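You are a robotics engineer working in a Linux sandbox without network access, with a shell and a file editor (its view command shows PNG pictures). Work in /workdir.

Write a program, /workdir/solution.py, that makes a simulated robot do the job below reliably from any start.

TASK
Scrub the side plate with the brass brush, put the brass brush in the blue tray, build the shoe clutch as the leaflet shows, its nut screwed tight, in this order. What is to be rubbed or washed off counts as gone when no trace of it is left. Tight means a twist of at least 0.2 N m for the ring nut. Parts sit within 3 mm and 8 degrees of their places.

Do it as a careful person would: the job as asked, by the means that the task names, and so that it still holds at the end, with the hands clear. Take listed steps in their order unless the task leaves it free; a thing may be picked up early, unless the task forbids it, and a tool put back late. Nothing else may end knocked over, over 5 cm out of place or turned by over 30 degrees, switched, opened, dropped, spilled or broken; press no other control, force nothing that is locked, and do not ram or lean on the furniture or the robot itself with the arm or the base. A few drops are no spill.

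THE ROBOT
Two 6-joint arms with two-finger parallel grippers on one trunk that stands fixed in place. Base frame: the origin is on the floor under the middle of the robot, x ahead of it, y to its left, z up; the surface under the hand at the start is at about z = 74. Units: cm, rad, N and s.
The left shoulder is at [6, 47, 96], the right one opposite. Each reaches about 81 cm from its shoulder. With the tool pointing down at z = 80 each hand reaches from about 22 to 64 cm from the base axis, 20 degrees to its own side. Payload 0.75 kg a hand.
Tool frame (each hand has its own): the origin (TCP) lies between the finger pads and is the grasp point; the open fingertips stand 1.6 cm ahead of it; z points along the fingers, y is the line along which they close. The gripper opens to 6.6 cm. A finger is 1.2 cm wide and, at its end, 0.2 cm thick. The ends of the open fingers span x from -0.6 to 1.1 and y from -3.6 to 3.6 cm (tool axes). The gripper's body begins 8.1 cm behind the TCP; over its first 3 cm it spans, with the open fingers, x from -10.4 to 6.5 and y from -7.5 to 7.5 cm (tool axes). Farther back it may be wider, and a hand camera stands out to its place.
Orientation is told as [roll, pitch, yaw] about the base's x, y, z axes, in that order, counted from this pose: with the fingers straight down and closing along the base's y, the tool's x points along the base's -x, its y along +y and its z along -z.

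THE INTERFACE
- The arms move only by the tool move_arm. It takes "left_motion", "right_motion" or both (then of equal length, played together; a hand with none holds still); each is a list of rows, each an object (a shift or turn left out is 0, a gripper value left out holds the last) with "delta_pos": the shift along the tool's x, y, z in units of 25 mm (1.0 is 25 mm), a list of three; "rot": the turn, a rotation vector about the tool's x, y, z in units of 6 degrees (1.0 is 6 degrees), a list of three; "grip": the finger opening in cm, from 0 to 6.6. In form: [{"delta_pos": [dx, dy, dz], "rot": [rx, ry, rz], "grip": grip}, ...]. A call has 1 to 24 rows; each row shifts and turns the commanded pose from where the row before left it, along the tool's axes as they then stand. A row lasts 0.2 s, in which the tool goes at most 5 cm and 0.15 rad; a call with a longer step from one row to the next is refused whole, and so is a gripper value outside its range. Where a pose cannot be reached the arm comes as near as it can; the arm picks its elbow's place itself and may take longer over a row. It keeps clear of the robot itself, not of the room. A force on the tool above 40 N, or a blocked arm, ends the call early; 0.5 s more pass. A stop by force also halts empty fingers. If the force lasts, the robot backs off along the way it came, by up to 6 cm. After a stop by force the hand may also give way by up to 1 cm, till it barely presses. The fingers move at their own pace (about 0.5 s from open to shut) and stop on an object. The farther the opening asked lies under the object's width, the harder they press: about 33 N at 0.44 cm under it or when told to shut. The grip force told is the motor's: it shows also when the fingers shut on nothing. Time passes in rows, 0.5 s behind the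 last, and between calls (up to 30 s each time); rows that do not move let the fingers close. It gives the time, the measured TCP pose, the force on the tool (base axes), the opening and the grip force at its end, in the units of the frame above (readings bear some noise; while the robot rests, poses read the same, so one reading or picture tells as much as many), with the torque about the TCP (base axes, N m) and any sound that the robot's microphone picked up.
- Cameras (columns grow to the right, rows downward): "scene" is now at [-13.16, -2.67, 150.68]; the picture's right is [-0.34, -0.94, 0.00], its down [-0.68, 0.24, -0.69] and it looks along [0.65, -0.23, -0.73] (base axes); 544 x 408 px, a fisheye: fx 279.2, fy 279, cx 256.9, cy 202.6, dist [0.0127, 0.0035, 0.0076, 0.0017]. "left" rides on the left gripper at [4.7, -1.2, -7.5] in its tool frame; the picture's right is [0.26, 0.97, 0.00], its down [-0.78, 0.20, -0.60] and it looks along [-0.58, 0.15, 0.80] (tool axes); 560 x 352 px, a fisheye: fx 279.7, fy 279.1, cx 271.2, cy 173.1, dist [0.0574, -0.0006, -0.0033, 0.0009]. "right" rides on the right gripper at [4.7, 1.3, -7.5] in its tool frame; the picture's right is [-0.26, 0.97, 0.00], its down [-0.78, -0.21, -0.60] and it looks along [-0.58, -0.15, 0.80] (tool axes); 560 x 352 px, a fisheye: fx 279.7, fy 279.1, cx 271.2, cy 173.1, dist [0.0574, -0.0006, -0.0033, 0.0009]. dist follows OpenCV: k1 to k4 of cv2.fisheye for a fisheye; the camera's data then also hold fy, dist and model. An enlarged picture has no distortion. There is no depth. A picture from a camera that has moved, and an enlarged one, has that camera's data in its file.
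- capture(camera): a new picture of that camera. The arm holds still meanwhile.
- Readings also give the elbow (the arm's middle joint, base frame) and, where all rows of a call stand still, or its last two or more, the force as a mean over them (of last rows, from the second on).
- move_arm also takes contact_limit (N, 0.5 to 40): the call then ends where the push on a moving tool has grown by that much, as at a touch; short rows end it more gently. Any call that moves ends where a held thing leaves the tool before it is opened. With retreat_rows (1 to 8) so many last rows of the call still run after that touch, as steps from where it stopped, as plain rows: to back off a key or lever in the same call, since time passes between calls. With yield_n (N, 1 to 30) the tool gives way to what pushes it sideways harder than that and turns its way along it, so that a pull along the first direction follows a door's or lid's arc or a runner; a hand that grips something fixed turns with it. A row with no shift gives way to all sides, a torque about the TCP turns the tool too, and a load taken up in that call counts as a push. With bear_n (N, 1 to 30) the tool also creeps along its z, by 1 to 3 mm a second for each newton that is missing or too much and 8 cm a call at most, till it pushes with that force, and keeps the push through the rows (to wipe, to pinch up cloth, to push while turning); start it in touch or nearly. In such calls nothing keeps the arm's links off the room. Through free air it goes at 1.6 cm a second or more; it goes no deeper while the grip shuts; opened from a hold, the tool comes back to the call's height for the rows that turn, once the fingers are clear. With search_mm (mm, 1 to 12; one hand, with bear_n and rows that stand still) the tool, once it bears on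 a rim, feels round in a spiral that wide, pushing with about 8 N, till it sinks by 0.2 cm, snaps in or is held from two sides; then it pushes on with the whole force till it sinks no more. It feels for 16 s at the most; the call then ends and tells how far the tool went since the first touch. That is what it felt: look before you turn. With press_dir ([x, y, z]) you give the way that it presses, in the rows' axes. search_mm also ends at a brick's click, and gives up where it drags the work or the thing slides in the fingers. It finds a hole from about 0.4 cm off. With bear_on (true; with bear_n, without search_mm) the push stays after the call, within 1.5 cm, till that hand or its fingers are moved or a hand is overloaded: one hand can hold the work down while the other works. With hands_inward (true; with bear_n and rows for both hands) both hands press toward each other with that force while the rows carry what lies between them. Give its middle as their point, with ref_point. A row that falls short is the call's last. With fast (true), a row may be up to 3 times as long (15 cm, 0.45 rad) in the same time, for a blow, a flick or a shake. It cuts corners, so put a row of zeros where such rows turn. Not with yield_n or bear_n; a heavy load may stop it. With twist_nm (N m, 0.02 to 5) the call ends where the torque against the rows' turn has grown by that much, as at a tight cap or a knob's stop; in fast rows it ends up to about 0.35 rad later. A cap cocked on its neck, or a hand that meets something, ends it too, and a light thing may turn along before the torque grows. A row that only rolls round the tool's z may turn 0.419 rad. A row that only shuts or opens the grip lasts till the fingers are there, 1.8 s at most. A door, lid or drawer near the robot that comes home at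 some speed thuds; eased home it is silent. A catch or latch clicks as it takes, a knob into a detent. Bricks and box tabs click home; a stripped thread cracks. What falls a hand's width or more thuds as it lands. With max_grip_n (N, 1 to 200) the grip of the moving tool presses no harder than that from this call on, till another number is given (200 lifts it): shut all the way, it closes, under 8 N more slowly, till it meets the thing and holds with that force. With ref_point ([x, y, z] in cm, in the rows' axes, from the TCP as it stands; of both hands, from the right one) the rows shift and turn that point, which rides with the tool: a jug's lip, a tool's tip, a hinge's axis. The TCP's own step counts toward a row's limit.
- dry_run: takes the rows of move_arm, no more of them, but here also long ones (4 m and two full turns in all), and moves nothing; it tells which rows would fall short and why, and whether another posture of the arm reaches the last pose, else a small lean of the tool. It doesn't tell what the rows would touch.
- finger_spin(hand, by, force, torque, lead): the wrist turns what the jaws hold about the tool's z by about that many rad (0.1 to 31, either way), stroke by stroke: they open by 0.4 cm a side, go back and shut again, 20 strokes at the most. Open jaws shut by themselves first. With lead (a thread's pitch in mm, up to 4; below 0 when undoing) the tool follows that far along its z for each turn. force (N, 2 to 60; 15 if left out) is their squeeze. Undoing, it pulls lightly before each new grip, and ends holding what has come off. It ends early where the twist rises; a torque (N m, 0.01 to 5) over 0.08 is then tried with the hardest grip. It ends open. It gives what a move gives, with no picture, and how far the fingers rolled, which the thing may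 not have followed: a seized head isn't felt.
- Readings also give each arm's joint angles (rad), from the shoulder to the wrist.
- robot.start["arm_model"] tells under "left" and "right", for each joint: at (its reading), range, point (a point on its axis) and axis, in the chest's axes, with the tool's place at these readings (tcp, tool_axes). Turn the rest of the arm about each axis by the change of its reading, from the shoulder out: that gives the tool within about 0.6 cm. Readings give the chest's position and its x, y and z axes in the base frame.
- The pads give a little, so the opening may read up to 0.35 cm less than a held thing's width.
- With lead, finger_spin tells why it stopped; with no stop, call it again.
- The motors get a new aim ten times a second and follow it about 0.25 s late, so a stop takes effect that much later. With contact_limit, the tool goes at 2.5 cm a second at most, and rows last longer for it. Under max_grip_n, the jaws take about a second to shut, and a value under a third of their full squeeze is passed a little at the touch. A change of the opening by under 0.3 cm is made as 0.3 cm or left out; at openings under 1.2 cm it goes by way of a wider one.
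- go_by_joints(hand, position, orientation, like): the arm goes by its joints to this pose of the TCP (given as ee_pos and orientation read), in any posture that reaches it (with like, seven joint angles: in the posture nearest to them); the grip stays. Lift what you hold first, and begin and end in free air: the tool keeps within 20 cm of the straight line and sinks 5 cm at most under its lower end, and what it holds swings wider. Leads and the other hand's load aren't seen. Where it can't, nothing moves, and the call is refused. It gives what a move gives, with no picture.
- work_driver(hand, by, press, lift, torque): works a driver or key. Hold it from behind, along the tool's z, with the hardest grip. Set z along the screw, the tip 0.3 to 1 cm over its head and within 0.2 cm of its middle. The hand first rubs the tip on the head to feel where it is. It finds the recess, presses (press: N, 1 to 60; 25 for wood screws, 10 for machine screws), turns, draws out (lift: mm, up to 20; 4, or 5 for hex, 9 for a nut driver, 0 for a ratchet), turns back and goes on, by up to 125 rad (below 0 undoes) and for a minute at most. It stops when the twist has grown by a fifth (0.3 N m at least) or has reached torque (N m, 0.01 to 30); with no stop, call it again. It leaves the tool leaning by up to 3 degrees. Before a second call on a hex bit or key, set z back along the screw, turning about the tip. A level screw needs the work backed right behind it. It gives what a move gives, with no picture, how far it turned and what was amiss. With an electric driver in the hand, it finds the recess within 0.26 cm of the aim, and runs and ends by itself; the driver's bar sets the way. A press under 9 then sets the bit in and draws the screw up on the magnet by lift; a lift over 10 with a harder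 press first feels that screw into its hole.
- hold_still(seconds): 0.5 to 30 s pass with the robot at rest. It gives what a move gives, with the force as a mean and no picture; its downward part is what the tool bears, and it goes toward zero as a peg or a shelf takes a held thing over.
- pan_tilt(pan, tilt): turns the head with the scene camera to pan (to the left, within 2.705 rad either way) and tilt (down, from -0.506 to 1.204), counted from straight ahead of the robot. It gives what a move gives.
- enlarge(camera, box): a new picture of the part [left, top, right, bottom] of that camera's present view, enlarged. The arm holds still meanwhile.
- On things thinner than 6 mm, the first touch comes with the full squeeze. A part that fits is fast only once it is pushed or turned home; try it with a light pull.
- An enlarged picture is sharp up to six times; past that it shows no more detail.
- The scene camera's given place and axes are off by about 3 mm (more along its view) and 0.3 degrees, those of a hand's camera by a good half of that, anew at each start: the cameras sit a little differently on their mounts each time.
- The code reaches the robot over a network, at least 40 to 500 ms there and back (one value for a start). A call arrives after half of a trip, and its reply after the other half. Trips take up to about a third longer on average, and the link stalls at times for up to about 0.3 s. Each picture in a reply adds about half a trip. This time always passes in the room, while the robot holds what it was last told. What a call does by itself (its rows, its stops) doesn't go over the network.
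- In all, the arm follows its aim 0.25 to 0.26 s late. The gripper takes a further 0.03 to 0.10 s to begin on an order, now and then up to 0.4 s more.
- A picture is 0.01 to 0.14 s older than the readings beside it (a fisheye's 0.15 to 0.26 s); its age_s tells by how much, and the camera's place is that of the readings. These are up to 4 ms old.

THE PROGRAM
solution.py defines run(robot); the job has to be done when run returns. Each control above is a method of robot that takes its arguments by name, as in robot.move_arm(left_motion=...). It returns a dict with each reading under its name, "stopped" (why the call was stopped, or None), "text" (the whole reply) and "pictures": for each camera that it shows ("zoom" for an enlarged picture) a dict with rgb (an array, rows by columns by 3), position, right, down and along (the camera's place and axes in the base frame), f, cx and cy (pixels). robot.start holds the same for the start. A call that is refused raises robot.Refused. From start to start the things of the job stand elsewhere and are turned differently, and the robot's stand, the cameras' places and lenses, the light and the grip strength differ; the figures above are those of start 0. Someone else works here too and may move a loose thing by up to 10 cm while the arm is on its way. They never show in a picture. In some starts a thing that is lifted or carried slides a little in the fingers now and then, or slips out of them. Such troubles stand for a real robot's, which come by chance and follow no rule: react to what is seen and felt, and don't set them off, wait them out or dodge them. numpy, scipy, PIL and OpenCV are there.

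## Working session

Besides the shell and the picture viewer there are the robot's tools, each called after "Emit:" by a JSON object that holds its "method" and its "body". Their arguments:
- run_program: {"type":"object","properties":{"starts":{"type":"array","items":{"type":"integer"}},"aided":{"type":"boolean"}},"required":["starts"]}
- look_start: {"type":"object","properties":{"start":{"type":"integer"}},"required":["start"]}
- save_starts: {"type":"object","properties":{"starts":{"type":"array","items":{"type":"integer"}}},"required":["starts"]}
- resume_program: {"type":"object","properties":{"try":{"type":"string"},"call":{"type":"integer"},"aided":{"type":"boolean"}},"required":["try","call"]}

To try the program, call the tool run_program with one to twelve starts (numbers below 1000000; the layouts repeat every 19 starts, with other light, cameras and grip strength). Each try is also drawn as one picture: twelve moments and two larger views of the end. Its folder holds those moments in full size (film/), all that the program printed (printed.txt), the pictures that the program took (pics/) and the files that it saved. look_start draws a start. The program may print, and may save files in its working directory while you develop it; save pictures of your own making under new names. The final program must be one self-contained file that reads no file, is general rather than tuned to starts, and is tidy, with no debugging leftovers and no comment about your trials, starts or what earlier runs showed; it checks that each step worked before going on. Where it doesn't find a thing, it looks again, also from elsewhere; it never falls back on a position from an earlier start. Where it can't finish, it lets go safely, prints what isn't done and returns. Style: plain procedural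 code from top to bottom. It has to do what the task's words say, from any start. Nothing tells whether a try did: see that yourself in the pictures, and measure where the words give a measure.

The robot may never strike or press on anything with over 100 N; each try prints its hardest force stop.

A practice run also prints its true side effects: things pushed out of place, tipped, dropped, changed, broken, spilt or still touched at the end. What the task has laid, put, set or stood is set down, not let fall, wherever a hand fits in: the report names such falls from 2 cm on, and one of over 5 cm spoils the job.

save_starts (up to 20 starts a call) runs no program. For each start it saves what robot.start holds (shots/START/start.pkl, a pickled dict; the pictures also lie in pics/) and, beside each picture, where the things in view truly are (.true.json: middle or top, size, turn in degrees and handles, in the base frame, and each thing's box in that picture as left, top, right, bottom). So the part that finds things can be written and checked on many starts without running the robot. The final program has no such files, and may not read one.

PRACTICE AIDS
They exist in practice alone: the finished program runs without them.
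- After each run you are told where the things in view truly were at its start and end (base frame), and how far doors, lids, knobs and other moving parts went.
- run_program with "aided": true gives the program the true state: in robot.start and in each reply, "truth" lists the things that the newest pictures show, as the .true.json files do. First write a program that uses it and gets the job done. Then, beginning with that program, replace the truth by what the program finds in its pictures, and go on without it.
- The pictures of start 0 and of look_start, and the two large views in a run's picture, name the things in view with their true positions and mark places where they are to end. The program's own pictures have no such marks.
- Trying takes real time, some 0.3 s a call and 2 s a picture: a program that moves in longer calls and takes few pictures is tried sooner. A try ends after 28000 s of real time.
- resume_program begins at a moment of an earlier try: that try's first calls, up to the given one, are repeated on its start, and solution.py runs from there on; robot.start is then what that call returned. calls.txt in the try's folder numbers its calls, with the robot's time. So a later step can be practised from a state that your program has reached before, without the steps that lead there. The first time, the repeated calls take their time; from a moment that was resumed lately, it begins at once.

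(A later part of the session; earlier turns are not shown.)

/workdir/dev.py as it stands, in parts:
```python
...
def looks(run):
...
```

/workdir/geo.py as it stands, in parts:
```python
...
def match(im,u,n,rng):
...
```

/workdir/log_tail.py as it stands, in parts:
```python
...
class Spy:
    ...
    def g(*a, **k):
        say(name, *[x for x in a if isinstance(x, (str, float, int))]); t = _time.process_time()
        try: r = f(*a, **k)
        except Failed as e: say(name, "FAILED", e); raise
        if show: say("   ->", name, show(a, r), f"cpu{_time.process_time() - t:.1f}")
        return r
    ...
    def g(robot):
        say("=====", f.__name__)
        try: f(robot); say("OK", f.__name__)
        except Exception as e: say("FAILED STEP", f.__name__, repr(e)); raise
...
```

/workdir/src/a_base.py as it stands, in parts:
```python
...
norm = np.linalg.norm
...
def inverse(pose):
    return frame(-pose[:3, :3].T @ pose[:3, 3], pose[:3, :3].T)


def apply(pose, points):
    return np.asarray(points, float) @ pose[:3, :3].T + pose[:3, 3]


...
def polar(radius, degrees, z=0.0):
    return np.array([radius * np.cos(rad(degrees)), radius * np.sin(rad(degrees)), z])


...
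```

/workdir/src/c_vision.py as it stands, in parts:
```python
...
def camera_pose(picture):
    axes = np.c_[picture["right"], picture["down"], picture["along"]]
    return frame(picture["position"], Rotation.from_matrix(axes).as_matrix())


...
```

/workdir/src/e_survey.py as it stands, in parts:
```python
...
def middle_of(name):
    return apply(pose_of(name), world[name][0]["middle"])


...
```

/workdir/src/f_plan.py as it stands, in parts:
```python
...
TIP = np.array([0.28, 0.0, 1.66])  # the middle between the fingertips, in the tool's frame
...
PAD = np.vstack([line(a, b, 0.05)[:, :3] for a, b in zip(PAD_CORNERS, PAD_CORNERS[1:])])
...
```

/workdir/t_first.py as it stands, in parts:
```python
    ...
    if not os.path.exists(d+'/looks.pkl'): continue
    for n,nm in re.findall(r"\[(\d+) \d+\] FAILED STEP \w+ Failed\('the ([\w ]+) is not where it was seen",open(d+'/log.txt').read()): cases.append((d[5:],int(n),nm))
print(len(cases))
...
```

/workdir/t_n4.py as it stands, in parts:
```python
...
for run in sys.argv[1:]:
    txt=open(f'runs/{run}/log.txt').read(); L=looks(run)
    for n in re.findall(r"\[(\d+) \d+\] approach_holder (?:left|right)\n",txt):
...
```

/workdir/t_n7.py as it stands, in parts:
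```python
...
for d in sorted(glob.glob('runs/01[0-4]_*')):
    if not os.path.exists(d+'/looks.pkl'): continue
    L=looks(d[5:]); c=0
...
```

```bash
cd /workdir; cat > t_n8.py <<'EOF'
from t_state import *
import re,os
# every plate grasp: geometry at the last look before the jaws shut, and outcome
rows=[]
for d in sorted(glob.glob('runs/01[1-9]_*')):
    if not os.path.exists(d+'/looks.pkl'): continue
    txt=open(d+'/log.txt').read().split('\n'); L=None
    for i,l in enumerate(txt):
        m=re.match(r'\[(\d+) \d+\] take (left|right) plate',l)
        if not m: continue
        j=next(k for k in range(i+1,len(txt)) if '-> take' in txt[k] or 'take FAILED' in txt[k]); n0=int(m.group(1)); n1=int(re.match(r'\[(\d+)',txt[j]).group(1)); h=m.group(2)
        L=L or looks(d[5:]); ns=[n for n in L if n0<n<=n1 and L[n]['camera']==h and L[n]['state']['arms'][h]['holds'] is None and L[n]['fits']]
        if not ns: continue
        r=L[ns[-1]]; a=r['state']['arms'][h]; _,P,q=max(r['fits'],key=lambda f:f[2]); T=camera_pose(r['pic'])@inverse(a['mount']); G=inverse(P)@T
        pad=apply(G,PAD); tip=apply(G,TIP); az=np.degrees(np.arctan2(tip[1],tip[0])); y=G[:3,1]; out=polar(1,az); y=y*np.sign(y@out)
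        span=pad[pad[:,2]<0.1]; 
        post=(np.degrees(np.arctan2(*(apply(P,tip)-P[:3,3])[1::-1]))+90)%120
        lost=any('w0.' in x and 'move' in x for x in txt[i:j+1]); g=[x for x in txt[i:j+1] if ' move ' in x][-1]
        later=next((x for x in txt[j:] if 'FAILED STEP' in x or 'OK ' in x),'')
        print(d[5:],n0,h[0],f"p{np.degrees(np.arccos(-G[2,2])):.0f}{'f' if G[2,0]>.1 else ' '} depth {0.2-pad[:,2].min():.2f} lean {np.degrees(np.arcsin(-y[2])):.1f} skew {np.degrees(np.arctan2(*y[1::-1]))-az+360*round((az-np.degrees(np.arctan2(*y[1::-1])))/360):.1f} r {norm(tip[:2]):.2f} az {az%120:.0f} post {post:.0f} z{middle_of.__call__ and r['state']['world']['plate'][1][2,3]:.1f}",'LOST' if lost else re.sub(r'.*-> take ','',txt[j])[:62],re.search(r' g[\d.]+',g).group(0),'|',re.sub(r".*Failed\(",'',later)[:28] if 'FAILED' in later and not lost else '')
EOF
python3 t_n8.py
```

```text
011_start19 45 l p29  depth 0.74 lean 1.9 skew -7.1 r 3.35 az 104 post 109 z76.6 w 2.96 of 3.1 in hand d [ 0.15  0.02 -0.26] r [ 1.6 -0.1  3. ]  g33.1 | 
011_start20 65 l p28  depth 0.65 lean 2.1 skew 7.2 r 3.21 az 89 post 95 z76.6 w 2.88 of 3.1 in hand d [ 0.17  0.02 -0.11] r [-2.6 -3.4 -3.6]  g30.0 | 'the holder is not where it 
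011_start20 104 l p28f depth 0.74 lean 1.8 skew 6.0 r 3.23 az 90 post 105 z76.6 w 2.98 of 3.1 in hand d [ 0.06  0.11 -0.13] r [ 0.2 -0.7 -0.7]  g31.0 | 'the holder is not where it 
011_start20 141 l p28  depth 0.63 lean 2.0 skew 5.0 r 3.36 az 91 post 17 z76.6 w 2.86 of 3.1 in hand d [ 0.02 -0.09 -0.03] r [-0.7 -0.4 -0.3]  g31.0 | 'the holder is not where it 
011_start22 60 l p28  depth 0.68 lean 2.2 skew -3.9 r 3.17 az 120 post 117 z76.6 w 2.91 of 3.1 in hand d [-0.02  0.12 -0.17] r [ 0.6 -0.5  0.4]  g31.0 | 
011_start23 53 l p1  depth -0.03 lean -0.4 skew 1.6 r 3.13 az 38 post 31 z76.6 w 2.84 of 3.0 in hand d [-0.09 -0.04 -0.56] r [-1.8  0.5  0.5]  g30.9 | 
011_start23 86 l p12  depth -0.03 lean 0.5 skew 6.8 r 3.29 az 113 post 23 z75.7 w 2.89 of 2.9 in hand d [-0.17  0.06 -0.38] r [-0.8 -3.1 -7.5]  g30.5 | 
011_start23 103 l p28  depth 0.76 lean 1.5 skew 2.1 r 3.43 az 110 post 5 z76.6 w 2.86 of 3.1 in hand d [-0.16 -0.04 -0.08] r [ 0.9 -0.4  0.3]  g31.1 | 
011_start24 50 l p24  depth -0.08 lean 0.0 skew 6.8 r 3.46 az 53 post 52 z76.8 w 2.86 of 2.9 in hand d [-0.36 -0.04 -0.5 ] r [-2.  -0.6 -1.1]  g33.5 | 'the plate has slipped out o
011_start24 83 l p12  depth 0.09 lean 0.1 skew -11.0 r 3.49 az 111 post 25 z75.3 [91 194] take FAILED the fingers shut to 0.0 cm on the plate  g0.3 | 'the fingers shut to 0.0 cm 
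011_start24 110 l p13  depth -0.26 lean 0.8 skew 7.9 r 2.89 az 32 post 56 z75.3 [122 233] take FAILED the fingers shut to 0.0 cm on the plate  g0.0 | 'the fingers shut to 0.0 cm 
011_start24 140 l p24  depth 0.07 lean 0.0 skew 5.8 r 3.27 az 14 post 36 z75.3 LOST  g25.4 | 
011_start25 32 r p33  depth -0.00 lean -0.7 skew -6.0 r 3.42 az 27 post 36 z76.6 w 2.91 of 2.9 in hand d [-0.6   0.04 -0.36] r [-0.7  2.2  1.2]  g33.5 | 'the plate has slipped out o
011_start25 59 l p33  depth 0.07 lean -0.3 skew -4.3 r 3.20 az 84 post 60 z75.3 LOST  g25.3 | 
011_start25 81 l p33  depth 0.08 lean 0.3 skew 4.5 r 3.37 az 36 post 7 z75.3 w 2.8 of 2.9 in hand d [ 0.   -0.06 -0.08] r [ 0.9 -0.1  1. ]   g33.3 | 
011_start25 97 r p28  depth 0.72 lean 2.2 skew -2.4 r 3.20 az 118 post 60 z76.6 w 2.91 of 3.1 in hand d [-0.08  0.08  0.01] r [ 0.  -0.1  0.1]  g32.9 | 
011_start26 60 r p28  depth 0.67 lean 2.2 skew 5.0 r 3.16 az 111 post 112 z76.7 w 2.83 of 3.1 in hand d [ 0.08 -0.11 -0.14] r [-1.4 -1.3 -3.5]  g33.0 | 
011_start30 54 l p23  depth 0.15 lean -0.6 skew 4.2 r 3.47 az 76 post 71 z76.8 w 2.91 of 2.9 in hand d [-0.42  0.02 -0.57] r [ 0.2 -0.1 -1.9]  g32.9 | 
011_start30 88 l p24  depth 0.10 lean 0.1 skew -5.4 r 3.18 az 106 post 46 z75.2 LOST  g18.8 | 
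011_start30 114 l p24  depth 0.06 lean 0.6 skew -4.2 r 3.32 az 85 post 15 z75.2 w 2.8 of 2.9 in hand d [-0.02  0.12 -0.1 ] r [-0.1  0.6 -0.4]   g32.7 | 
011_start30 130 r p28  depth 0.60 lean 2.3 skew -6.4 r 3.32 az 2 post 58 z76.6 w 2.94 of 3.1 in hand d [ 0.27  0.02 -0.1 ] r [ 2.1 -0.7  3.4]  g33.1 | 
011_start33 50 l p24  depth 0.10 lean -0.3 skew -8.8 r 3.40 az 69 post 73 z76.8 w 2.9 of 2.9 in hand d [-0.18  0.03 -0.51] r [ 1.8 -0.7  8.2]   g33.0 | 
011_start33 82 r p27  depth 1.02 lean 1.5 skew -0.7 r 3.39 az 118 post 115 z76.7 w 2.88 of 3.1 in hand d [-0.22  0.04 -0.27] r [ 0.2 -0.2 -1.6]  g32.5 | 'the holder is not where it 
011_start33 119 r p28f depth 0.76 lean 1.9 skew -5.9 r 3.23 az 2 post 47 z76.7 w 2.94 of 3.1 in hand d [ 0.02 -0.11 -0.08] r [ 0.5  0.1 -0.8]  g33.1 | 'the holder is not where it 
011_start33 154 l p28  depth 0.75 lean 2.0 skew 3.8 r 3.33 az 92 post 16 z76.8 w 2.9 of 3.1 in hand d [-0.13 -0.07 -0.11] r [-1.   0.2 -0.6]   g33.0 | 
011_start34 57 l p0  depth 0.08 lean -0.2 skew -1.9 r 3.24 az 102 post 109 z75.9 w 2.88 of 3.0 in hand d [-0.18  0.15 -0.47] r [-0.7 -2.  -2.6]  g32.7 | 'the plate has slipped out o
011_start34 85 l p3  depth -2.71 lean -0.8 skew -9.9 r 3.54 az 110 post 97 z75.3 [89 120] take FAILED the plate is not where it was seen  g0.0 | 'the plate is not where it w
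011_start34 107 l p13  depth -0.07 lean -0.1 skew -9.1 r 3.38 az 69 post 57 z75.2 [115 143] take FAILED the fingers shut to 0.0 cm on the plate  g0.1 | 'the fingers shut to 0.0 cm 
011_start34 131 l p24  depth 0.18 lean -0.2 skew -8.5 r 3.44 az 29 post 7 z75.3 w 2.75 of 2.9 in hand d [ 0.02  0.01 -0.13] r [1.5 0.2 5.7] cp  g32.9 | 'the holder is not where it 
011_start34 149 l p28  depth 0.76 lean 2.1 skew 4.9 r 3.44 az 103 post 120 z76.6 w 2.88 of 3.1 in hand d [-0.07 -0.08 -0.25] r [-0.4 -0.6 -0.7]  g32.9 | 'the holder is not where it 
011_start36 42 l p37  depth 0.69 lean 2.1 skew -5.3 r 3.37 az 101 post 1 z76.7 w 2.95 of 3.1 in hand d [-0.03  0.1  -0.47] r [ 1.6 -0.2  3.2]  g23.4 | 'the plate lies so in the ha
011_start36 88 l p0  depth 0.10 lean 0.0 skew 0.6 r 3.21 az 59 post 90 z75.2 w 2.84 of 3.0 in hand d [0.06 0.14 0.01] r [-0.9 -1.5  1.1] cp  g22.7 | 
011_start36 104 l p28  depth 0.94 lean 2.8 skew 3.3 r 3.02 az 92 post 33 z76.6 w 2.92 of 3.1 in hand d [-0.08 -0.02 -0.23] r [-0.5  0.2 -0.2]  g22.8 | 
011_start37 60 l p28  depth 0.76 lean 1.6 skew 4.9 r 3.52 az 91 post 88 z76.6 w 2.94 of 3.1 in hand d [-0.06 -0.06 -0.05] r [ 0.6 -0.3 -0.2]  g20.3 | 
014_start38 282 l p28  depth 0.63 lean 1.9 skew 2.7 r 3.31 az 93 post 92 z76.6 w 2.93 of 3.1 in hand d [ 0.02  0.01 -0.06] r [-0.3 -0.1 -1.5]  g28.2 | 
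014_start39 251 l p28  depth 0.73 lean 2.1 skew 2.8 r 3.24 az 93 post 97 z76.7 w 2.9 of 3.1 in hand d [-0.01 -0.02 -0.04] r [0.8 0.1 1.5] cpu  g32.6 | 
014_start40 271 l p28  depth 0.68 lean 1.9 skew 4.6 r 3.27 az 92 post 91 z76.7 w 2.94 of 3.1 in hand d [ 0.01  0.01 -0.09] r [-0.3  0.3 -0.9]  g24.9 | 
014_start41 366 l p28  depth 0.64 lean 2.2 skew -4.5 r 3.27 az 100 post 102 z76.7 w 2.94 of 3.1 in hand d [ 0.03  0.03 -0.01] r [ 0.2  0.2 -0.1]  g33.3 | 
014_start43 317 l p28  depth 0.58 lean 1.9 skew 2.6 r 3.34 az 101 post 102 z76.7 w 2.9 of 3.1 in hand d [-0.14 -0.01 -0.14] r [0.3 0.  0.7] cpu  g33.0 | 
014_start49 251 l p28  depth 0.65 lean 2.1 skew 4.0 r 3.22 az 92 post 85 z76.6 w 2.92 of 3.1 in hand d [-0.03 -0.    0.01] r [ 0.1  0.  -0.2]  g33.0 | 'the holder is not where it 
014_start49 278 l p28f depth 0.71 lean 2.1 skew 7.6 r 3.20 az 88 post 89 z76.6 w 2.92 of 3.1 in hand d [ 0.01  0.03 -0.05] r [ 1.1  0.8 -1.9]  g32.8 | 'the holder is not where it 
014_start49 304 l p28  depth 0.89 lean 1.8 skew -4.6 r 3.46 az 102 post 95 z76.6 w 2.89 of 3.1 in hand d [-0.11  0.08 -0.12] r [-0.4 -0.3 -0.5]  g32.9 | 'the plate lies so in the ha
014_start49 353 r p28  depth 0.58 lean 1.7 skew -1.7 r 3.19 az 118 post 32 z76.6 LOST  g23.1 | 
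014_start49 369 r p28f depth 0.66 lean 2.1 skew -6.2 r 2.99 az 2 post 44 z76.7 w 2.92 of 3.1 in hand d [ 0.02 -0.03  0.02] r [-0.6 -0.4  0.1]  g33.1 | 'the holder is not where it 
014_start49 395 r p28  depth 0.59 lean 2.2 skew 3.1 r 3.33 az 93 post 19 z76.7 w 2.89 of 3.1 in hand d [-0.03 -0.02  0.1 ] r [-1.4  0.4 -1.6]  g32.9 | 
014_start52 322 l p28  depth 0.68 lean 1.9 skew 6.3 r 3.33 az 90 post 90 z76.6 w 2.92 of 3.1 in hand d [ 0.04 -0.01 -0.05] r [-0.3 -0.  -0.8]  g32.3 | 
014_start53 544 l p28  depth 0.29 lean 2.7 skew 2.0 r 3.17 az 103 post 24 z76.6 w 2.77 of 3.1 in hand d [ 0.03 -0.01  0.38] r [-0.  -0.8  2.3]  g33.2 | 
014_start55 290 l p0  depth -0.02 lean -0.3 skew -1.8 r 3.41 az 101 post 102 z76.6 w 2.9 of 3.0 in hand d [ 0.16  0.   -0.39] r [ 0.1  0.4 -0.7]   g32.9 | 'the plate was set down and 
014_start55 306 l p0  depth 0.05 lean -0.2 skew -1.9 r 3.45 az 102 post 28 z76.6 w 2.9 of 3.0 in hand d [-0.74 -0.08 -0.78] r [ 0.4 -0.3 13.5]   g32.7 | 'the plate was set down and 
014_start55 322 l p1  depth 0.00 lean -0.7 skew 0.6 r 3.39 az 19 post 63 z76.6 w 2.81 of 3.0 in hand d [-0.79  0.15 -0.88] r [ -0.1  -0.2 -13  g33.4 | 'the plate was set down and 
014_start55 338 l p0  depth 0.06 lean -0.3 skew -0.0 r 3.48 az 20 post 65 z76.6 w 2.9 of 3.0 in hand d [ 0.12  0.02 -0.73] r [-2.   0.7 -1.5]   g32.8 | 'the plate was set down and 
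014_start55 363 l p0  depth -0.06 lean -0.4 skew -2.0 r 3.51 az 62 post 108 z76.6 w 2.88 of 3.0 in hand d [ 0.1   0.05 -0.73] r [-0.1 -0.5  1.7]  g33.0 | 'the plate was set down and 
014_start55 379 l p0  depth 0.05 lean 0.1 skew -2.3 r 3.24 az 62 post 78 z76.6 w 2.88 of 3.0 in hand d [ 0.12  0.04 -0.7 ] r [ 0.3 -0.1  1.5]  g32.5 | 'the plate was set down and 
014_start55 395 l p1  depth 0.23 lean 0.6 skew -0.3 r 2.83 az 60 post 75 z76.6 w 2.86 of 3.0 in hand d [ 0.11 -0.   -0.71] r [-0.1 -0.2 -0.8]  g33.0 | 'the plate was set down and 
014_start55 416 l p0  depth 0.12 lean 0.0 skew 0.3 r 3.14 az 60 post 74 z76.6 w 2.88 of 3.0 in hand d [-0.03  0.02 -0.73] r [-0.4 -0.4 -0.6]  g33.1 | 'the plate was set down and 
014_start55 440 l p0  depth 0.20 lean 0.3 skew 2.2 r 3.20 az 98 post 114 z76.6 w 2.88 of 3.0 in hand d [ 0.13 -0.01 -0.94] r [-1.8  0.2 -2.3]  g33.5 | 'the plate was set down and 
014_start55 457 l p0  depth 0.09 lean -0.3 skew 2.0 r 3.52 az 78 post 95 z76.6 w 2.83 of 3.0 in hand d [-0.02  0.   -0.75] r [-1.6  0.4  1.2]  g33.2 | 'the plate was set down and 
014_start55 474 l p1  depth 0.18 lean -0.5 skew 0.8 r 3.52 az 79 post 95 z76.6 w 2.83 of 3.0 in hand d [ 0.07  0.06 -0.78] r [ 0.  -0.2  1.1]  g33.3 | 'the plate was set down and 
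014_start55 491 l p0  depth 0.06 lean 0.2 skew -1.8 r 3.31 az 22 post 38 z76.6 w 2.86 of 3.0 in hand d [ 0.01  0.06 -0.87] r [ 0.2 -0.   0.4]  g32.7 | 'the plate was set down and 
014_start55 516 l p0  depth 0.03 lean 0.1 skew -0.7 r 3.20 az 101 post 117 z76.6 w 2.86 of 3.0 in hand d [ 0.04  0.06 -0.81] r [-0.2 -0.4 -0.4]  g32.8 | 'the plate was set down and 
014_start55 532 l p1  depth 0.26 lean 0.6 skew -2.1 r 3.02 az 22 post 38 z76.6 w 2.86 of 3.0 in hand d [ 0.03 -0.03 -0.54] r [ 0.5 -0.3  0.2]  g33.1 | 'the plate was set down and 
014_start55 548 l p0  depth 0.07 lean -0.1 skew 0.8 r 3.21 az 19 post 34 z76.6 w 2.9 of 3.0 in hand d [ 0.04  0.01 -0.74] r [ 0.2  0.  -0.2]   g32.9 | 'the plate was set down and 
014_start55 565 l p0  depth 0.00 lean -0.0 skew 2.9 r 3.21 az 17 post 33 z76.6 w 2.9 of 3.0 in hand d [-0.04  0.03 -0.72] r [-0.4  0.2 -2. ]   g33.5 | 'the plate was set down and 
014_start55 590 l p12  depth 0.13 lean 0.1 skew -9.6 r 3.18 az 90 post 106 z76.6 w 2.93 of 2.9 in hand d [-0.26 -0.04 -0.66] r [ 0.1 -1.1  1.7]  g32.7 | 'the plate was set down and 
014_start55 608 l p12  depth -0.02 lean 0.2 skew -8.1 r 3.33 az 48 post 63 z76.6 w 2.88 of 2.9 in hand d [-0.24 -0.02 -0.87] r [0.5 0.1 3. ] cp  g33.7 | 'the plate was set down and 
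014_start55 624 l p12  depth 0.02 lean -0.1 skew -6.6 r 3.28 az 46 post 61 z76.6 w 2.9 of 2.9 in hand d [-0.37 -0.05 -0.8 ] r [ 0.5 -0.3  3.3]   g33.1 | 'the plate was set down and 
014_start55 640 l p12  depth 0.15 lean 0.1 skew -6.9 r 3.43 az 7 post 23 z76.6 w 2.9 of 2.9 in hand d [-0.25 -0.02 -0.87] r [ 0.7 -0.3  3. ]   g32.5 | 'the plate was set down and 
014_start55 668 l p12  depth -0.01 lean 0.1 skew 6.7 r 3.16 az 93 post 109 z76.6 w 2.9 of 2.9 in hand d [-0.17  0.08 -0.59] r [-0.7  0.2 -4.9]   g33.1 | 'the plate was set down and 
014_start55 688 l p12  depth -0.06 lean 0.0 skew 4.0 r 3.42 az 36 post 51 z76.6 w 2.9 of 2.9 in hand d [-0.27  0.09 -0.59] r [-0.1 -0.1 -3.8]   g33.3 | 'the plate was set down and 
014_start55 705 l p12  depth 0.03 lean 0.1 skew -6.5 r 3.26 az 106 post 1 z76.6 w 2.9 of 2.9 in hand d [-0.27 -0.01 -0.66] r [ 0.3 -0.1  2.9]   g33.4 | 'the plate was set down and 
014_start55 721 l p24  depth 0.01 lean -0.2 skew 11.3 r 3.44 az 49 post 65 z76.6 w 2.88 of 2.9 in hand d [-0.2   0.1  -0.54] r [-1.8  0.4 -4.8]  g33.8 | 'the plate was set down and 
014_start55 745 l p24  depth -0.04 lean -0.1 skew 6.2 r 3.39 az 94 post 108 z76.6 w 2.88 of 2.9 in hand d [-0.2   0.05 -0.5 ] r [-1.7 -0.1 -3.8]  g33.4 | 'the plate was set down and 
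014_start55 761 l p24  depth -0.03 lean 0.1 skew -8.5 r 3.30 az 68 post 85 z76.6 w 2.9 of 2.9 in hand d [-0.26 -0.05 -0.67] r [ 0.9 -0.1  3.8]   g32.3 | 'the plate was set down and 
014_start55 777 l p24  depth 0.06 lean 0.4 skew -8.0 r 3.32 az 108 post 4 z76.6 w 2.86 of 2.9 in hand d [-0.22 -0.02 -0.74] r [ 2.3 -0.8  5.5]  g32.9 | 'the plate was set down and 
014_start55 794 l p24  depth 0.22 lean -0.5 skew -7.4 r 3.22 az 8 post 23 z76.6 w 2.9 of 2.9 in hand d [-0.38 -0.04 -0.74] r [0.5 0.  3.9] cpu  g32.9 | 'the plate was set down and 
014_start55 818 l p24  depth 0.05 lean -0.3 skew 8.5 r 3.44 az 112 post 8 z76.6 w 2.86 of 2.9 in hand d [-0.27  0.04 -0.48] r [-0.9 -0.1 -2.6]  g33.1 | 'the plate was set down and 
014_start55 836 l p24  depth 0.02 lean -0.1 skew -8.6 r 3.50 az 29 post 44 z76.6 w 2.88 of 2.9 in hand d [-0.4   0.01 -0.5 ] r [ 1.1 -0.2  2.7]  g32.5 | 'the plate was set down and 
014_start55 852 l p23  depth 0.05 lean -0.0 skew 6.9 r 3.38 az 53 post 68 z76.6 w 2.88 of 2.9 in hand d [-0.32  0.04 -0.65] r [-0.2  0.2 -2. ]  g33.1 | 'the plate was set down and 
014_start55 869 l p40  depth 0.15 lean 0.0 skew 4.6 r 3.31 az 35 post 48 z76.6 w 2.98 of 2.9 in hand d [-0.59  0.08 -0.78] r [ 0.7 -0.2  1.6]  g33.2 | 'the plate was set down and 
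014_start55 893 l p40  depth -0.01 lean -0.0 skew 7.3 r 3.35 az 72 post 89 z76.6 w 2.95 of 2.9 in hand d [-0.52  0.05 -0.57] r [-1.5  0.7 -0.8]  g33.1 | 'the plate was set down and 
014_start55 910 l p40  depth 0.08 lean 0.0 skew -5.0 r 3.46 az 105 post 0 z76.6 w 2.9 of 2.9 in hand d [-0.36  0.01 -0.52] r [-0.   0.5 -0.1]   g32.9 | 'the plate was set down and 
014_start55 927 l p40  depth 0.01 lean -0.2 skew 7.0 r 3.27 az 73 post 90 z76.6 w 2.9 of 2.9 in hand d [-0.6   0.01 -0.38] r [1.2 1.5 1.4] cpu  g33.4 | 'the plate was set down and 
014_start55 944 l p24  depth 0.06 lean -0.0 skew 8.9 r 3.31 az 11 post 42 z76.6 w 2.88 of 2.9 in hand d [-0.51  0.   -1.01] r [ 1.3 -0.9  1.3]  g33.0 | 'the plate was set down and 
014_start55 968 l p12f depth -0.20 lean -0.0 skew -10.0 r 3.53 az 69 post 99 z76.6 [981 1158] take FAILED the fingers shut to 0.0 cm on the plate  g0.0 | 'the fingers shut to 0.0 cm 
014_start55 990 l p1  depth 0.03 lean -0.3 skew 1.8 r 3.43 az 97 post 108 z75.9 w 2.9 of 3.0 in hand d [-0.13  0.01 -0.96] r [-0.2 -0.2  2.8]   g32.8 | 'the plate was set down and 
014_start55 1006 l p0  depth -0.02 lean -0.4 skew -1.3 r 3.38 az 101 post 43 z76.6 w 2.86 of 3.0 in hand d [ 0.03  0.07 -0.58] r [-0.  -0.4  0.1]  g32.5 | 'the plate was set down and 
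014_start55 1023 l p12f depth -0.00 lean -0.3 skew -3.3 r 3.32 az 64 post 4 z76.6 w 2.88 of 2.9 in hand d [ 0.43  0.06 -0.67] r [-0.5  0.1  3.1]  g33.3 | 'the plate was set down and 
014_start55 1040 l p12f depth 0.13 lean -0.3 skew 9.9 r 3.39 az 50 post 111 z76.6 w 2.83 of 2.9 in hand d [ 0.24  0.   -0.67] r [ 1.2 -0.3 -3.9]  g33.5 | 'the plate was set down and 
014_start55 1065 l p47  depth -0.01 lean 0.3 skew -3.4 r 3.35 az 83 post 23 z76.6 w 2.93 of 2.9 in hand d [-0.45 -0.   -0.62] r [-2.4 -0.1 -2.8]  g33.0 | 'the left arm did not get th
014_start55 1082 l p47  depth -0.04 lean -0.2 skew 7.8 r 3.46 az 12 post 42 z76.6 w 2.88 of 2.9 in hand d [-0.24  0.02 -0.47] r [0.1 0.1 0.3] cp  g33.1 | 'the left arm did not get th
014_start55 1098 l p12f depth 0.05 lean -0.3 skew -4.9 r 3.61 az 5 post 52 z76.6 w 2.88 of 2.9 in hand d [ 0.18  0.09 -0.91] r [-1.7 -0.1  6.7]  g33.0 | 'the left arm did not get th
014_start55 1114 l p47  depth -0.00 lean 0.2 skew -5.8 r 3.49 az 66 post 109 z76.6 w 2.81 of 2.9 in hand d [-0.58  0.27 -0.74] r [1.1 8.1 0.1] cp  g33.3 | 'the left arm did not get th
014_start55 1139 l p12  depth 0.13 lean -0.2 skew 5.9 r 3.20 az 74 post 11 z76.6 w 2.9 of 2.9 in hand d [-0.29  0.08 -0.52] r [ 0.3 -0.6 -3.7]   g33.6 | 'the plate was set down and 
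014_start55 1155 l p47  depth 0.02 lean -0.4 skew -5.9 r 3.46 az 86 post 24 z76.6 w 2.9 of 2.9 in hand d [-0.27 -0.02 -0.55] r [-1.1  0.6 -1.3]   g32.5 | 'the plate was set down and 
014_start55 1171 l p47  depth 0.01 lean -0.2 skew 5.8 r 3.42 az 54 post 114 z76.6 w 2.88 of 2.9 in hand d [-0.51  0.03 -0.36] r [ 3.4 -0.2  3. ]  g33.0 | 'the plate was set down and 
014_start55 1191 l p24f depth 0.03 lean 0.3 skew -8.0 r 3.43 az 68 post 9 z76.6 w 2.86 of 2.9 in hand d [ 0.38  0.06 -0.59] r [-1.7  0.   2.1]  g32.4 | 'the plate was set down and 
014_start55 1220 r p47  depth 0.20 lean 0.1 skew 3.5 r 3.10 az 116 post 23 z76.6 w 2.93 of 2.9 in hand d [-0.29  0.06 -0.58] r [-0.4  0.2 -0.1]  g33.1 | 'the plate lies so in the ha
014_start55 1236 l p37  depth 0.61 lean 2.1 skew -7.7 r 3.27 az 104 post 18 z76.6 w 2.78 of 3.1 in hand d [-0.4   0.37 -0.57] r [-0.  18.6  8.8]  g31.6 | 'the plate lies so in the ha
014_start55 1261 l p47  depth 0.01 lean -0.0 skew -3.4 r 3.38 az 3 post 47 z76.6 w 2.9 of 2.9 in hand d [-0.32  0.01 -0.54] r [ 0.2  0.  -2. ]   g32.6 | 'the plate was set down and 
014_start55 1277 r p47  depth 0.15 lean 0.1 skew -4.4 r 3.27 az 105 post 27 z76.6 w 2.93 of 2.9 in hand d [-0.41 -0.   -0.5 ] r [-0.1 -0.  -0.8]  g33.2 | 'the plate was set down and 
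014_start55 1294 l p24f depth -0.03 lean 0.2 skew -8.3 r 3.39 az 108 post 34 z76.6 w 2.93 of 2.9 in hand d [ 0.33  0.1  -0.62] r [-2.8 -0.6  5. ]  g32.8 | 'the plate was set down and 
014_start55 1311 l p24f depth 0.14 lean 0.1 skew 7.3 r 3.45 az 32 post 77 z76.6 w 2.88 of 2.9 in hand d [ 0.41 -0.01 -0.7 ] r [ 1.5  2.  -1.8]  g33.3 | 'the plate was set down and 
014_start55 1336 l p24f depth 0.08 lean 0.3 skew -5.9 r 3.37 az 106 post 32 z76.6 w 2.88 of 2.9 in hand d [ 0.34  0.03 -0.69] r [-2.6  2.2  3.1]  g33.0 | 'the plate was set down and 
014_start55 1352 l p24f depth -0.02 lean -0.3 skew 9.2 r 3.28 az 11 post 57 z76.6 w 2.93 of 2.9 in hand d [ 0.34 -0.05 -0.63] r [ 2.  -0.6 -4.6]  g32.7 | 'the plate was set down and 
014_start55 1369 l p24f depth 0.20 lean -0.2 skew 4.7 r 3.53 az 115 post 41 z76.6 w 2.95 of 2.9 in hand d [ 0.53 -0.01 -0.85] r [ 0.2 -0.3  1.1]  g33.0 | 'the plate was set down and 
014_start55 1388 l p24f depth -0.05 lean -0.1 skew 7.8 r 3.29 az 73 post 14 z76.6 w 2.95 of 2.9 in hand d [ 0.35 -0.07 -0.81] r [ 1.  -0.7 -1.6]  g33.0 | 'the plate was set down and 
014_start56 328 l p28  depth 0.67 lean 2.2 skew 8.1 r 3.11 az 88 post 88 z76.6 w 2.92 of 3.1 in hand d [-0.06 -0.01 -0.  ] r [1.7 0.3 0.6] cp  g25.5 | 
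016_start57 269 l p28  depth 0.85 lean 2.1 skew -1.9 r 3.25 az 98 post 99 z76.7 w 2.91 of 3.1 in hand d [-0.18  0.04 -0.12] r [-0.4 -0.6 -2.2]  g32.6 | 'the plate does not go on')
016_start57 351 l p28  depth 0.59 lean 1.8 skew 4.4 r 3.24 az 92 post 106 z76.6 w 2.88 of 3.1 in hand d [-0.   -0.01  0.03] r [-0.8  0.3 -2.3]  g33.3 | 
016_start60 255 l p28  depth 0.59 lean 2.2 skew -4.8 r 3.14 az 101 post 103 z76.7 LOST  g20.8 | 
016_start60 273 l p28  depth 0.84 lean 1.8 skew 5.4 r 3.11 az 90 post 106 z76.6 w 2.91 of 3.1 in hand d [-0.07 -0.02 -0.23] r [-0.1 -0.7 -1.4]  g26.4 | 
016_start63 351 r p27  depth 1.11 lean 1.6 skew -3.4 r 3.42 az 118 post 119 z76.6 w 2.82 of 3.1 in hand d [-0.37 -0.92 -1.3 ] r [ 8.4 27.2  8.3]  g23.3 | 'the right arm did not get t
016_start63 392 r p29  depth 0.59 lean 1.8 skew -4.8 r 3.08 az 1 post 120 z76.9 w 2.83 of 3.1 in hand d [-0.15 -0.01  0.36] r [-3.4  0.4 -6.8]  g25.8 | 'the plate lies 0.3 cm besid
016_start64 339 r p28  depth 0.59 lean 1.7 skew 7.8 r 3.25 az 108 post 108 z76.7 w 2.82 of 3.1 in hand d [ 0.13 -0.02 -0.06] r [-0.1 -0.4 -4.3]  g32.4 | 
016_start65 403 l p12  depth 0.10 lean 0.0 skew -8.7 r 3.39 az 29 post 65 z75.2 LOST  g18.6 | 
016_start65 424 l p47  depth 0.03 lean -0.0 skew 4.4 r 3.35 az 75 post 103 z75.2 LOST  g18.0 | 
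016_start65 441 l p12  depth 0.10 lean 0.0 skew 8.1 r 3.50 az 32 post 65 z75.3 [449 717] take FAILED the fingers shut to 3.7 cm on the plate  g1.7 | 'the fingers shut to 3.7 cm 
016_start65 457 l p0  depth 0.13 lean -0.1 skew 2.9 r 3.37 az 17 post 50 z75.2 w 2.84 of 3.0 in hand d [-0.06  0.06 -0.26] r [-0.3 -0.1 -1.8]  g22.7 | 
016_start65 475 l p28  depth 0.79 lean 2.1 skew -7.8 r 3.27 az 104 post 74 z76.6 w 2.96 of 3.1 in hand d [ 0.07  0.04 -0.23] r [1.  0.2 2.1] cp  g23.1 | 
016_start66 362 r p28  depth 0.74 lean 1.9 skew -1.4 r 3.13 az 118 post 118 z76.6 w 2.89 of 3.1 in hand d [-0.17  0.05 -0.05] r [-0.  -6.6 -0.9]  g33.1 | 'the plate lies 0.4 cm besid
016_start67 274 l p28  depth 0.81 lean 2.0 skew -5.3 r 3.32 az 101 post 102 z76.6 w 2.95 of 3.1 in hand d [-0.02  0.03 -0.29] r [ 0.1  0.  -0.3]  g32.7 | 
016_start69 348 l p28  depth 0.69 lean 2.3 skew -3.0 r 3.26 az 99 post 100 z76.6 w 2.95 of 3.1 in hand d [-0.07  0.03 -0.02] r [ 0.2  0.1 -0.2]  g27.3 | 
016_start70 95 l p0  depth 0.22 lean 0.3 skew -2.6 r 3.20 az 102 post 101 z76.0 w 2.91 of 3.0 in hand d [-0.06  0.02 -0.66] r [-0.2 -0.2 -0.7]  g29.5 | 
016_start70 177 l p0  depth 0.17 lean 0.4 skew -1.9 r 3.06 az 102 post 93 z76.4 w 2.91 of 3.0 in hand d [ 0.03  0.02 -0.66] r [ 0.1 -0.1  0.5]  g29.9 | 
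016_start70 358 l p28  depth 0.64 lean 2.3 skew -5.7 r 3.26 az 102 post 72 z76.6 LOST  g22.5 | 
016_start70 374 l p28  depth 0.66 lean 1.8 skew 1.8 r 3.22 az 110 post 77 z76.7 w 2.83 of 3.1 in hand d [-0.09 -0.03  0.06] r [ 0.2 -0.3  0.5]  g30.4 | 
016_start72 412 l p28  depth 0.32 lean 2.6 skew 2.7 r 2.83 az 93 post 90 z76.7 LOST  g25.3 | 
016_start72 432 l p28  depth 0.62 lean 2.6 skew 2.7 r 3.11 az 93 post 92 z76.6 w 2.88 of 3.1 in hand d [-0.16  0.03 -0.1 ] r [ -7.  -17.9   2  g30.9 | 
016_start74 292 l p42  depth 0.61 lean 2.2 skew -6.3 r 3.32 az 102 post 103 z76.7 LOST  g21.6 | 
016_start74 308 l p42  depth 0.92 lean 1.7 skew -2.4 r 3.34 az 99 post 110 z76.7 w 2.94 of 3.1 in hand d [-0.27  0.05 -0.07] r [-1.9  0.2 -1.9]  g28.0 | 
```

```bash
cd /workdir; cat > lg.sh <<'EOF'
#!/bin/bash
# lg.sh run first last : compact log
awk -v a=$2 -v b=$3 '{n=substr($1,2)+0; if(n>=a&&n<=b)print}' runs/$1/log.txt | grep -v "    hand [lr] off\|    fit \|> survey" | sed -E 's/ dq .* F / F /; s/ tz.* g/ g/; s/ +/ /g; s/\[ /[/g; s/ \]/]/g' | cut -c1-${4:-150}
EOF
chmod +x lg.sh; ./lg.sh 016_start57 279 336 | grep -v " move " | head -50; echo; ./lg.sh 016_start66 368 395
```

```text
[284 484] misfit z10.60 [0.09 0.2 -0.01] [0.11 0.21 -0.02] [0.1 0.22 -0.02] r [0.1 0.1 0.1]
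[286 486] slip_over left 6.165737379338372 0.5
[288 490] misfit z6.57 [-0.22 0.03 -0.09] [-0.21 0.02 -0.01] [-0.25 0.03 0.16] r [-0.7 -2.3 -0.1]
[290 493] misfit z6.57 [0.1 -0.06 -0.22] [0.09 -0.1 0.35] [0.07 -0.02 0.22] r [-5.3 -1.6 -0.2]
[292 497] misfit z6.57 [-0.14 0.22 -0.23] [-0.05 0.23 -0.25] [-0.1 0.3 -0.21] r [0.2 -0.3 0.8]
[294 500] misfit z6.57 [0.09 -0.14 0.29] [0.1 -0.14 0.3] [0.1 -0.13 0.29] r [-0.1 0.1 0.1]
[296 504] misfit z6.57 [-0.03 0.15 -0.11] [-0.03 0.15 -0.1] [-0.02 0.16 -0.16] r [-0.2 0.6 0.1]
[296 504] sink left
[298 506] misfit z5.67 [0.02 -0.06 0.58] [-0.03 -0.07 0.59] [-0.01 -0.11 0.61] r [-0.2 -0.3 -0.5]
[300 509] misfit z5.67 [0.21 -0.46 0.48] [0.23 -0.47 0.53] [0.2 -0.45 0.6] r [-0.5 -1.1 0.1]
[303 513] misfit z6.57 [0.11 -0.14 -0.11] [0.07 -0.14 -0.11] [0.09 -0.17 -0.1] r [-0.1 -0.1 -0.3]
[305 516] misfit z6.57 [0.09 0.05 0.15] [0.12 0.05 0.16] [0.1 0.08 0.18] r [-0.1 -0.2 0.3]
[307 519] misfit z6.57 [-0.01 -0. -0.05] [-0.03 -0. -0.05] [-0.01 -0.01 -0.08] r [-0.1 0.3 -0.1]
[307 519] sink left
[309 522] misfit z5.67 [0.07 -0.11 0.51] [0.04 -0.11 0.55] [0.05 -0.14 0.55] r [-0.4 -0.2 -0.4]
[311 524] misfit z5.67 [0.17 -0.37 0.47] [0.16 -0.38 0.53] [0.15 -0.39 0.58] r [-0.6 -0.9 -0.2]
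[314 528] misfit z6.57 [-0.12 0.25 -0.13] [-0.08 0.26 -0.15] [-0.1 0.29 -0.15] r [0.2 0.2 0.5]
[316 531] misfit z6.57 [0.12 -0.11 0.15] [0.07 -0.12 0.19] [0.1 -0.15 0.16] r [-0.4 0.1 -0.5]
[318 534] misfit z6.57 [0.05 -0. 0.02] [0.08 0. -0.01] [0.06 0.02 0.02] r [0.3 -0.2 0.2]
[320 538] misfit z6.57 [0. -0.09 0.] [-0.03 -0.09 0.01] [-0.02 -0.12 0.03] r [-0.1 -0.2 -0.3]
[322 541] misfit z6.57 [-0.05 0.01 -0.02] [-0.01 0.01 -0.01] [-0.03 0.05 -0.04] r [-0.1 0.2 0.4]
[322 541] sink left
[324 543] misfit z5.67 [0.02 -0.1 0.52] [0.06 -0.1 0.56] [0.04 -0.06 0.55] r [-0.4 -0.1 0.3]
[326 546] misfit z5.67 [-0.02 -0.13 0.27] [-0.02 -0.13 0.33] [-0.03 -0.13 0.35] r [-0.6 -0.6 -0.1]
[329 550] misfit z6.57 [-0.06 0.05 0.03] [-0.05 0.05 0.02] [-0.05 0.07 -0.04] r [0. 0.7 0.1]
[331 553] misfit z6.57 [0.01 -0.06 0.03] [0.01 -0.07 0.06] [0.01 -0.06 0.05] r [-0.3 -0. -0.]
[331 553] sink left
[333 556] misfit z5.67 [-0.03 -0.15 0.27] [-0.01 -0.16 0.36] [-0.03 -0.13 0.4] r [-0.9 -0.9 0.1]
[335 559] misfit z5.67 [-0.02 -0.13 0.28] [-0.02 -0.13 0.31] [-0.02 -0.12 0.32] r [-0.3 -0.2 0.]
[336 561] slip_over FAILED the plate does not go on
[336 561] fit_plate FAILED the plate does not go on
[336 561] FAILED STEP fit_next_part Failed('the plate does not go on')
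[336 561] free_hand left

[370 498] move r 6 to [36.78 4.17 80.38] by [0. 0. 2.5] err [-0.11 -0.02 -0.32] F [4. 9. -8.] w2.89 e0.79 s6 g33.1 
[371 498] -> take w 2.89 of 3.1 in hand d [-0.17 0.05 -0.05] r [-0. -6.6 -0.9] cpu1.0
[371 498] approach_holder right
[372 503] move r 13 to [54.92 -8.4 89.4] by [18.25 -12.55 9.34] err [-0.14 -0.06 -0.31] F [-16. -14. -3.] w2.89 e0.54 s7 g33.0 
[374 505] move r 3 to [50.54 -9.61 87.17] by [-4.26 -1.32 -1.75] err [0.11 0.06 0.13] F [15. 14. -5.] w2.89 e0.96 s3 g32.4 
[376 507] move r 5 to [50.54 -9.61 86.48] by [-0.41 -0.25 -0.83] err [-0.01 -0.02 -0.08] F [0. 1. 3.] w2.89 e1.01 s3 g33.0 
[377 507] misfit z10.60 [-0.03 -0.11 -0.09] [-0.02 -0.08 -0.09] [-0.05 -0.08 -0.12] r [0.4 -0.1 -0.3]
[378 508] move r 2 to [50.54 -9.61 83.49] by [0.05 0.08 -2.88] err [-0.02 -0.02 0.06] F [1. -0. 3.] w2.89 e1.03 s3 g32.1 
[379 508] slip_over right 6.207320541239303 0.5
[380 510] move r 5 to [50.54 -9.61 82.5] by [0.18 -0.04 -1.06] err [0.04 0.07 -0.] F [1. 1. 4.] w2.89 e1.02 s3 g32.7 
[381 510] misfit z6.61 [0.03 0.07 -0.07] [-0.01 0.01 0.02] [0.06 0.02 -0.03] r [0.5 0.7 0.7]
[382 512] move r 5 to [50.54 -9.61 82.49] by [-0.07 0. 0.03] err [-0.07 0.08 -0.08] F [1. 1. 4.] w2.89 e1.03 s3 g33.1 
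[383 512] misfit z6.61 [-0.07 0.05 -0.02] [0.03 0.22 -0.1] [-0.16 0.21 -0.03] r [-0.7 -0.5 -2.]
[384 514] move r 5 to [50.53 -9.61 82.49] by [0.17 -0.25 0.03] err [-0.01 -0.18 -0.04] F [-2. -3. 3.] w2.89 e1.04 s3 g32.5 
[385 514] misfit z6.61 [-0.04 -0.14 -0.17] [-0.12 -0.27 -0.1] [0.03 -0.27 -0.12] r [0.2 0.7 1.5]
[386 516] move r 5 to [50.53 -9.61 82.49] by [-0.04 0.28 0.11] err [0.06 0.09 0.13] F [1. 0. 4.] w2.89 e1.03 s3 g32.8 
[387 516] misfit z6.61 [0.08 0.05 0.19] [0.1 0.08 0.17] [0.06 0.08 0.17] r [0. -0.3 -0.4]
[388 518] move r 5 to [50.54 -9.61 82.49] by [-0.06 -0.09 -0.16] err [0.03 0.11 -0.06] F [2. 1. 3.] w2.89 e1.03 s3 g33.5 
[389 518] misfit z6.61 [-0. 0.14 -0.01] [-0.02 0.11 -0.02] [0.02 0.11 -0.03] r [0.1 -0.2 0.4]
[389 518] sink right
[390 520] move r 3 to [50.55 -9.5 81.58] by [0. 0. -0.88] err [-0.04 -0.04 0.04] F [-0. 0. 5.] w2.89 e1.04 s3 g33.2 
[391 520] misfit z5.71 [-0.08 0.17 0.04] [-0.14 0.06 0.2] [-0.03 0.08 0.06] r [1.3 1. 1.2]
[391 520] let_go right 0.7
[393 523] move r 3 to [49.17 -9.6 85.36] by [-1.34 0.03 3.73] err [0.06 -0.1 0.35] F [12. 11. -6.] w3.59 e1.08 s2 g0.1 
[393 523] check_seat right plate
[394 523] misfit z4.80 [-0.28 0.19 0.98] [-0.4 -0.02 0.86] [-0.12 0.02 0.21] r [6.3 -4.7 2.3]
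[394 523] check_seat FAILED the plate lies 0.4 cm beside and 1.0 cm above its seat
[394 523] fit_plate FAILED the plate lies 0.4 cm beside and 1.0 cm above its seat
[394 523] FAILED STEP fit_next_part Failed('the plate lies 0.4 cm beside and 1.0 cm above its seat')
[394 523] free_hand left
[394 523] free_hand right
[394 523] let_go right 0.8
```

```bash
cd /workdir; ls; wc -l src/*.py; ls runs | tail -15
```

```text
build.py
dev.py
e1.py
e2.py
e3.py
e4.py
ed.py
exp1.py
exp2.py
exp3.py
exp4.py
exp5.py
exp6.py
explore1.py
explore2.py
explore3.py
explore4.py
fake.py
g
g_brush.py
g_finger.py
g_holder.py
g_rest.py
geo.py
lg.sh
lib0.py
log_tail.py
mkstate.py
mont.py
pics
runs
shots
show.py
sol_014.py
sol_016.py
solution.py
src
src_bak3
src_bak4
src_bak5
src_bak6
src_bak7
src_bak8
src_bak9
start0
state.py
t.py
t2.py
t_b9.py
t_bchain.py
t_drum.py
t_first.py
t_l9.py
t_n1.py
t_n2.py
t_n3.py
t_n4.py
t_n5.py
t_n6.py
t_n7.py
t_n8.py
t_plan.py
t_resurvey.py
t_s2.py
t_s3.py
t_sect.py
t_see.py
t_state.py
t_survey.py
t_tray.py
t_trunk.py
v
which.py
   105 src/a_base.py
   170 src/b_shapes.py
   210 src/c_vision.py
   254 src/d_arm.py
   345 src/e_survey.py
   346 src/f_plan.py
   320 src/g_hands.py
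   115 src/h_scrub.py
   282 src/i_build.py
    55 src/y_main.py
  2202 total
014_start55
014_start56
015_start9
016_start57
016_start60
016_start61
016_start63
016_start64
016_start65
016_start66
016_start67
016_start69
016_start70
016_start72
016_start74
```

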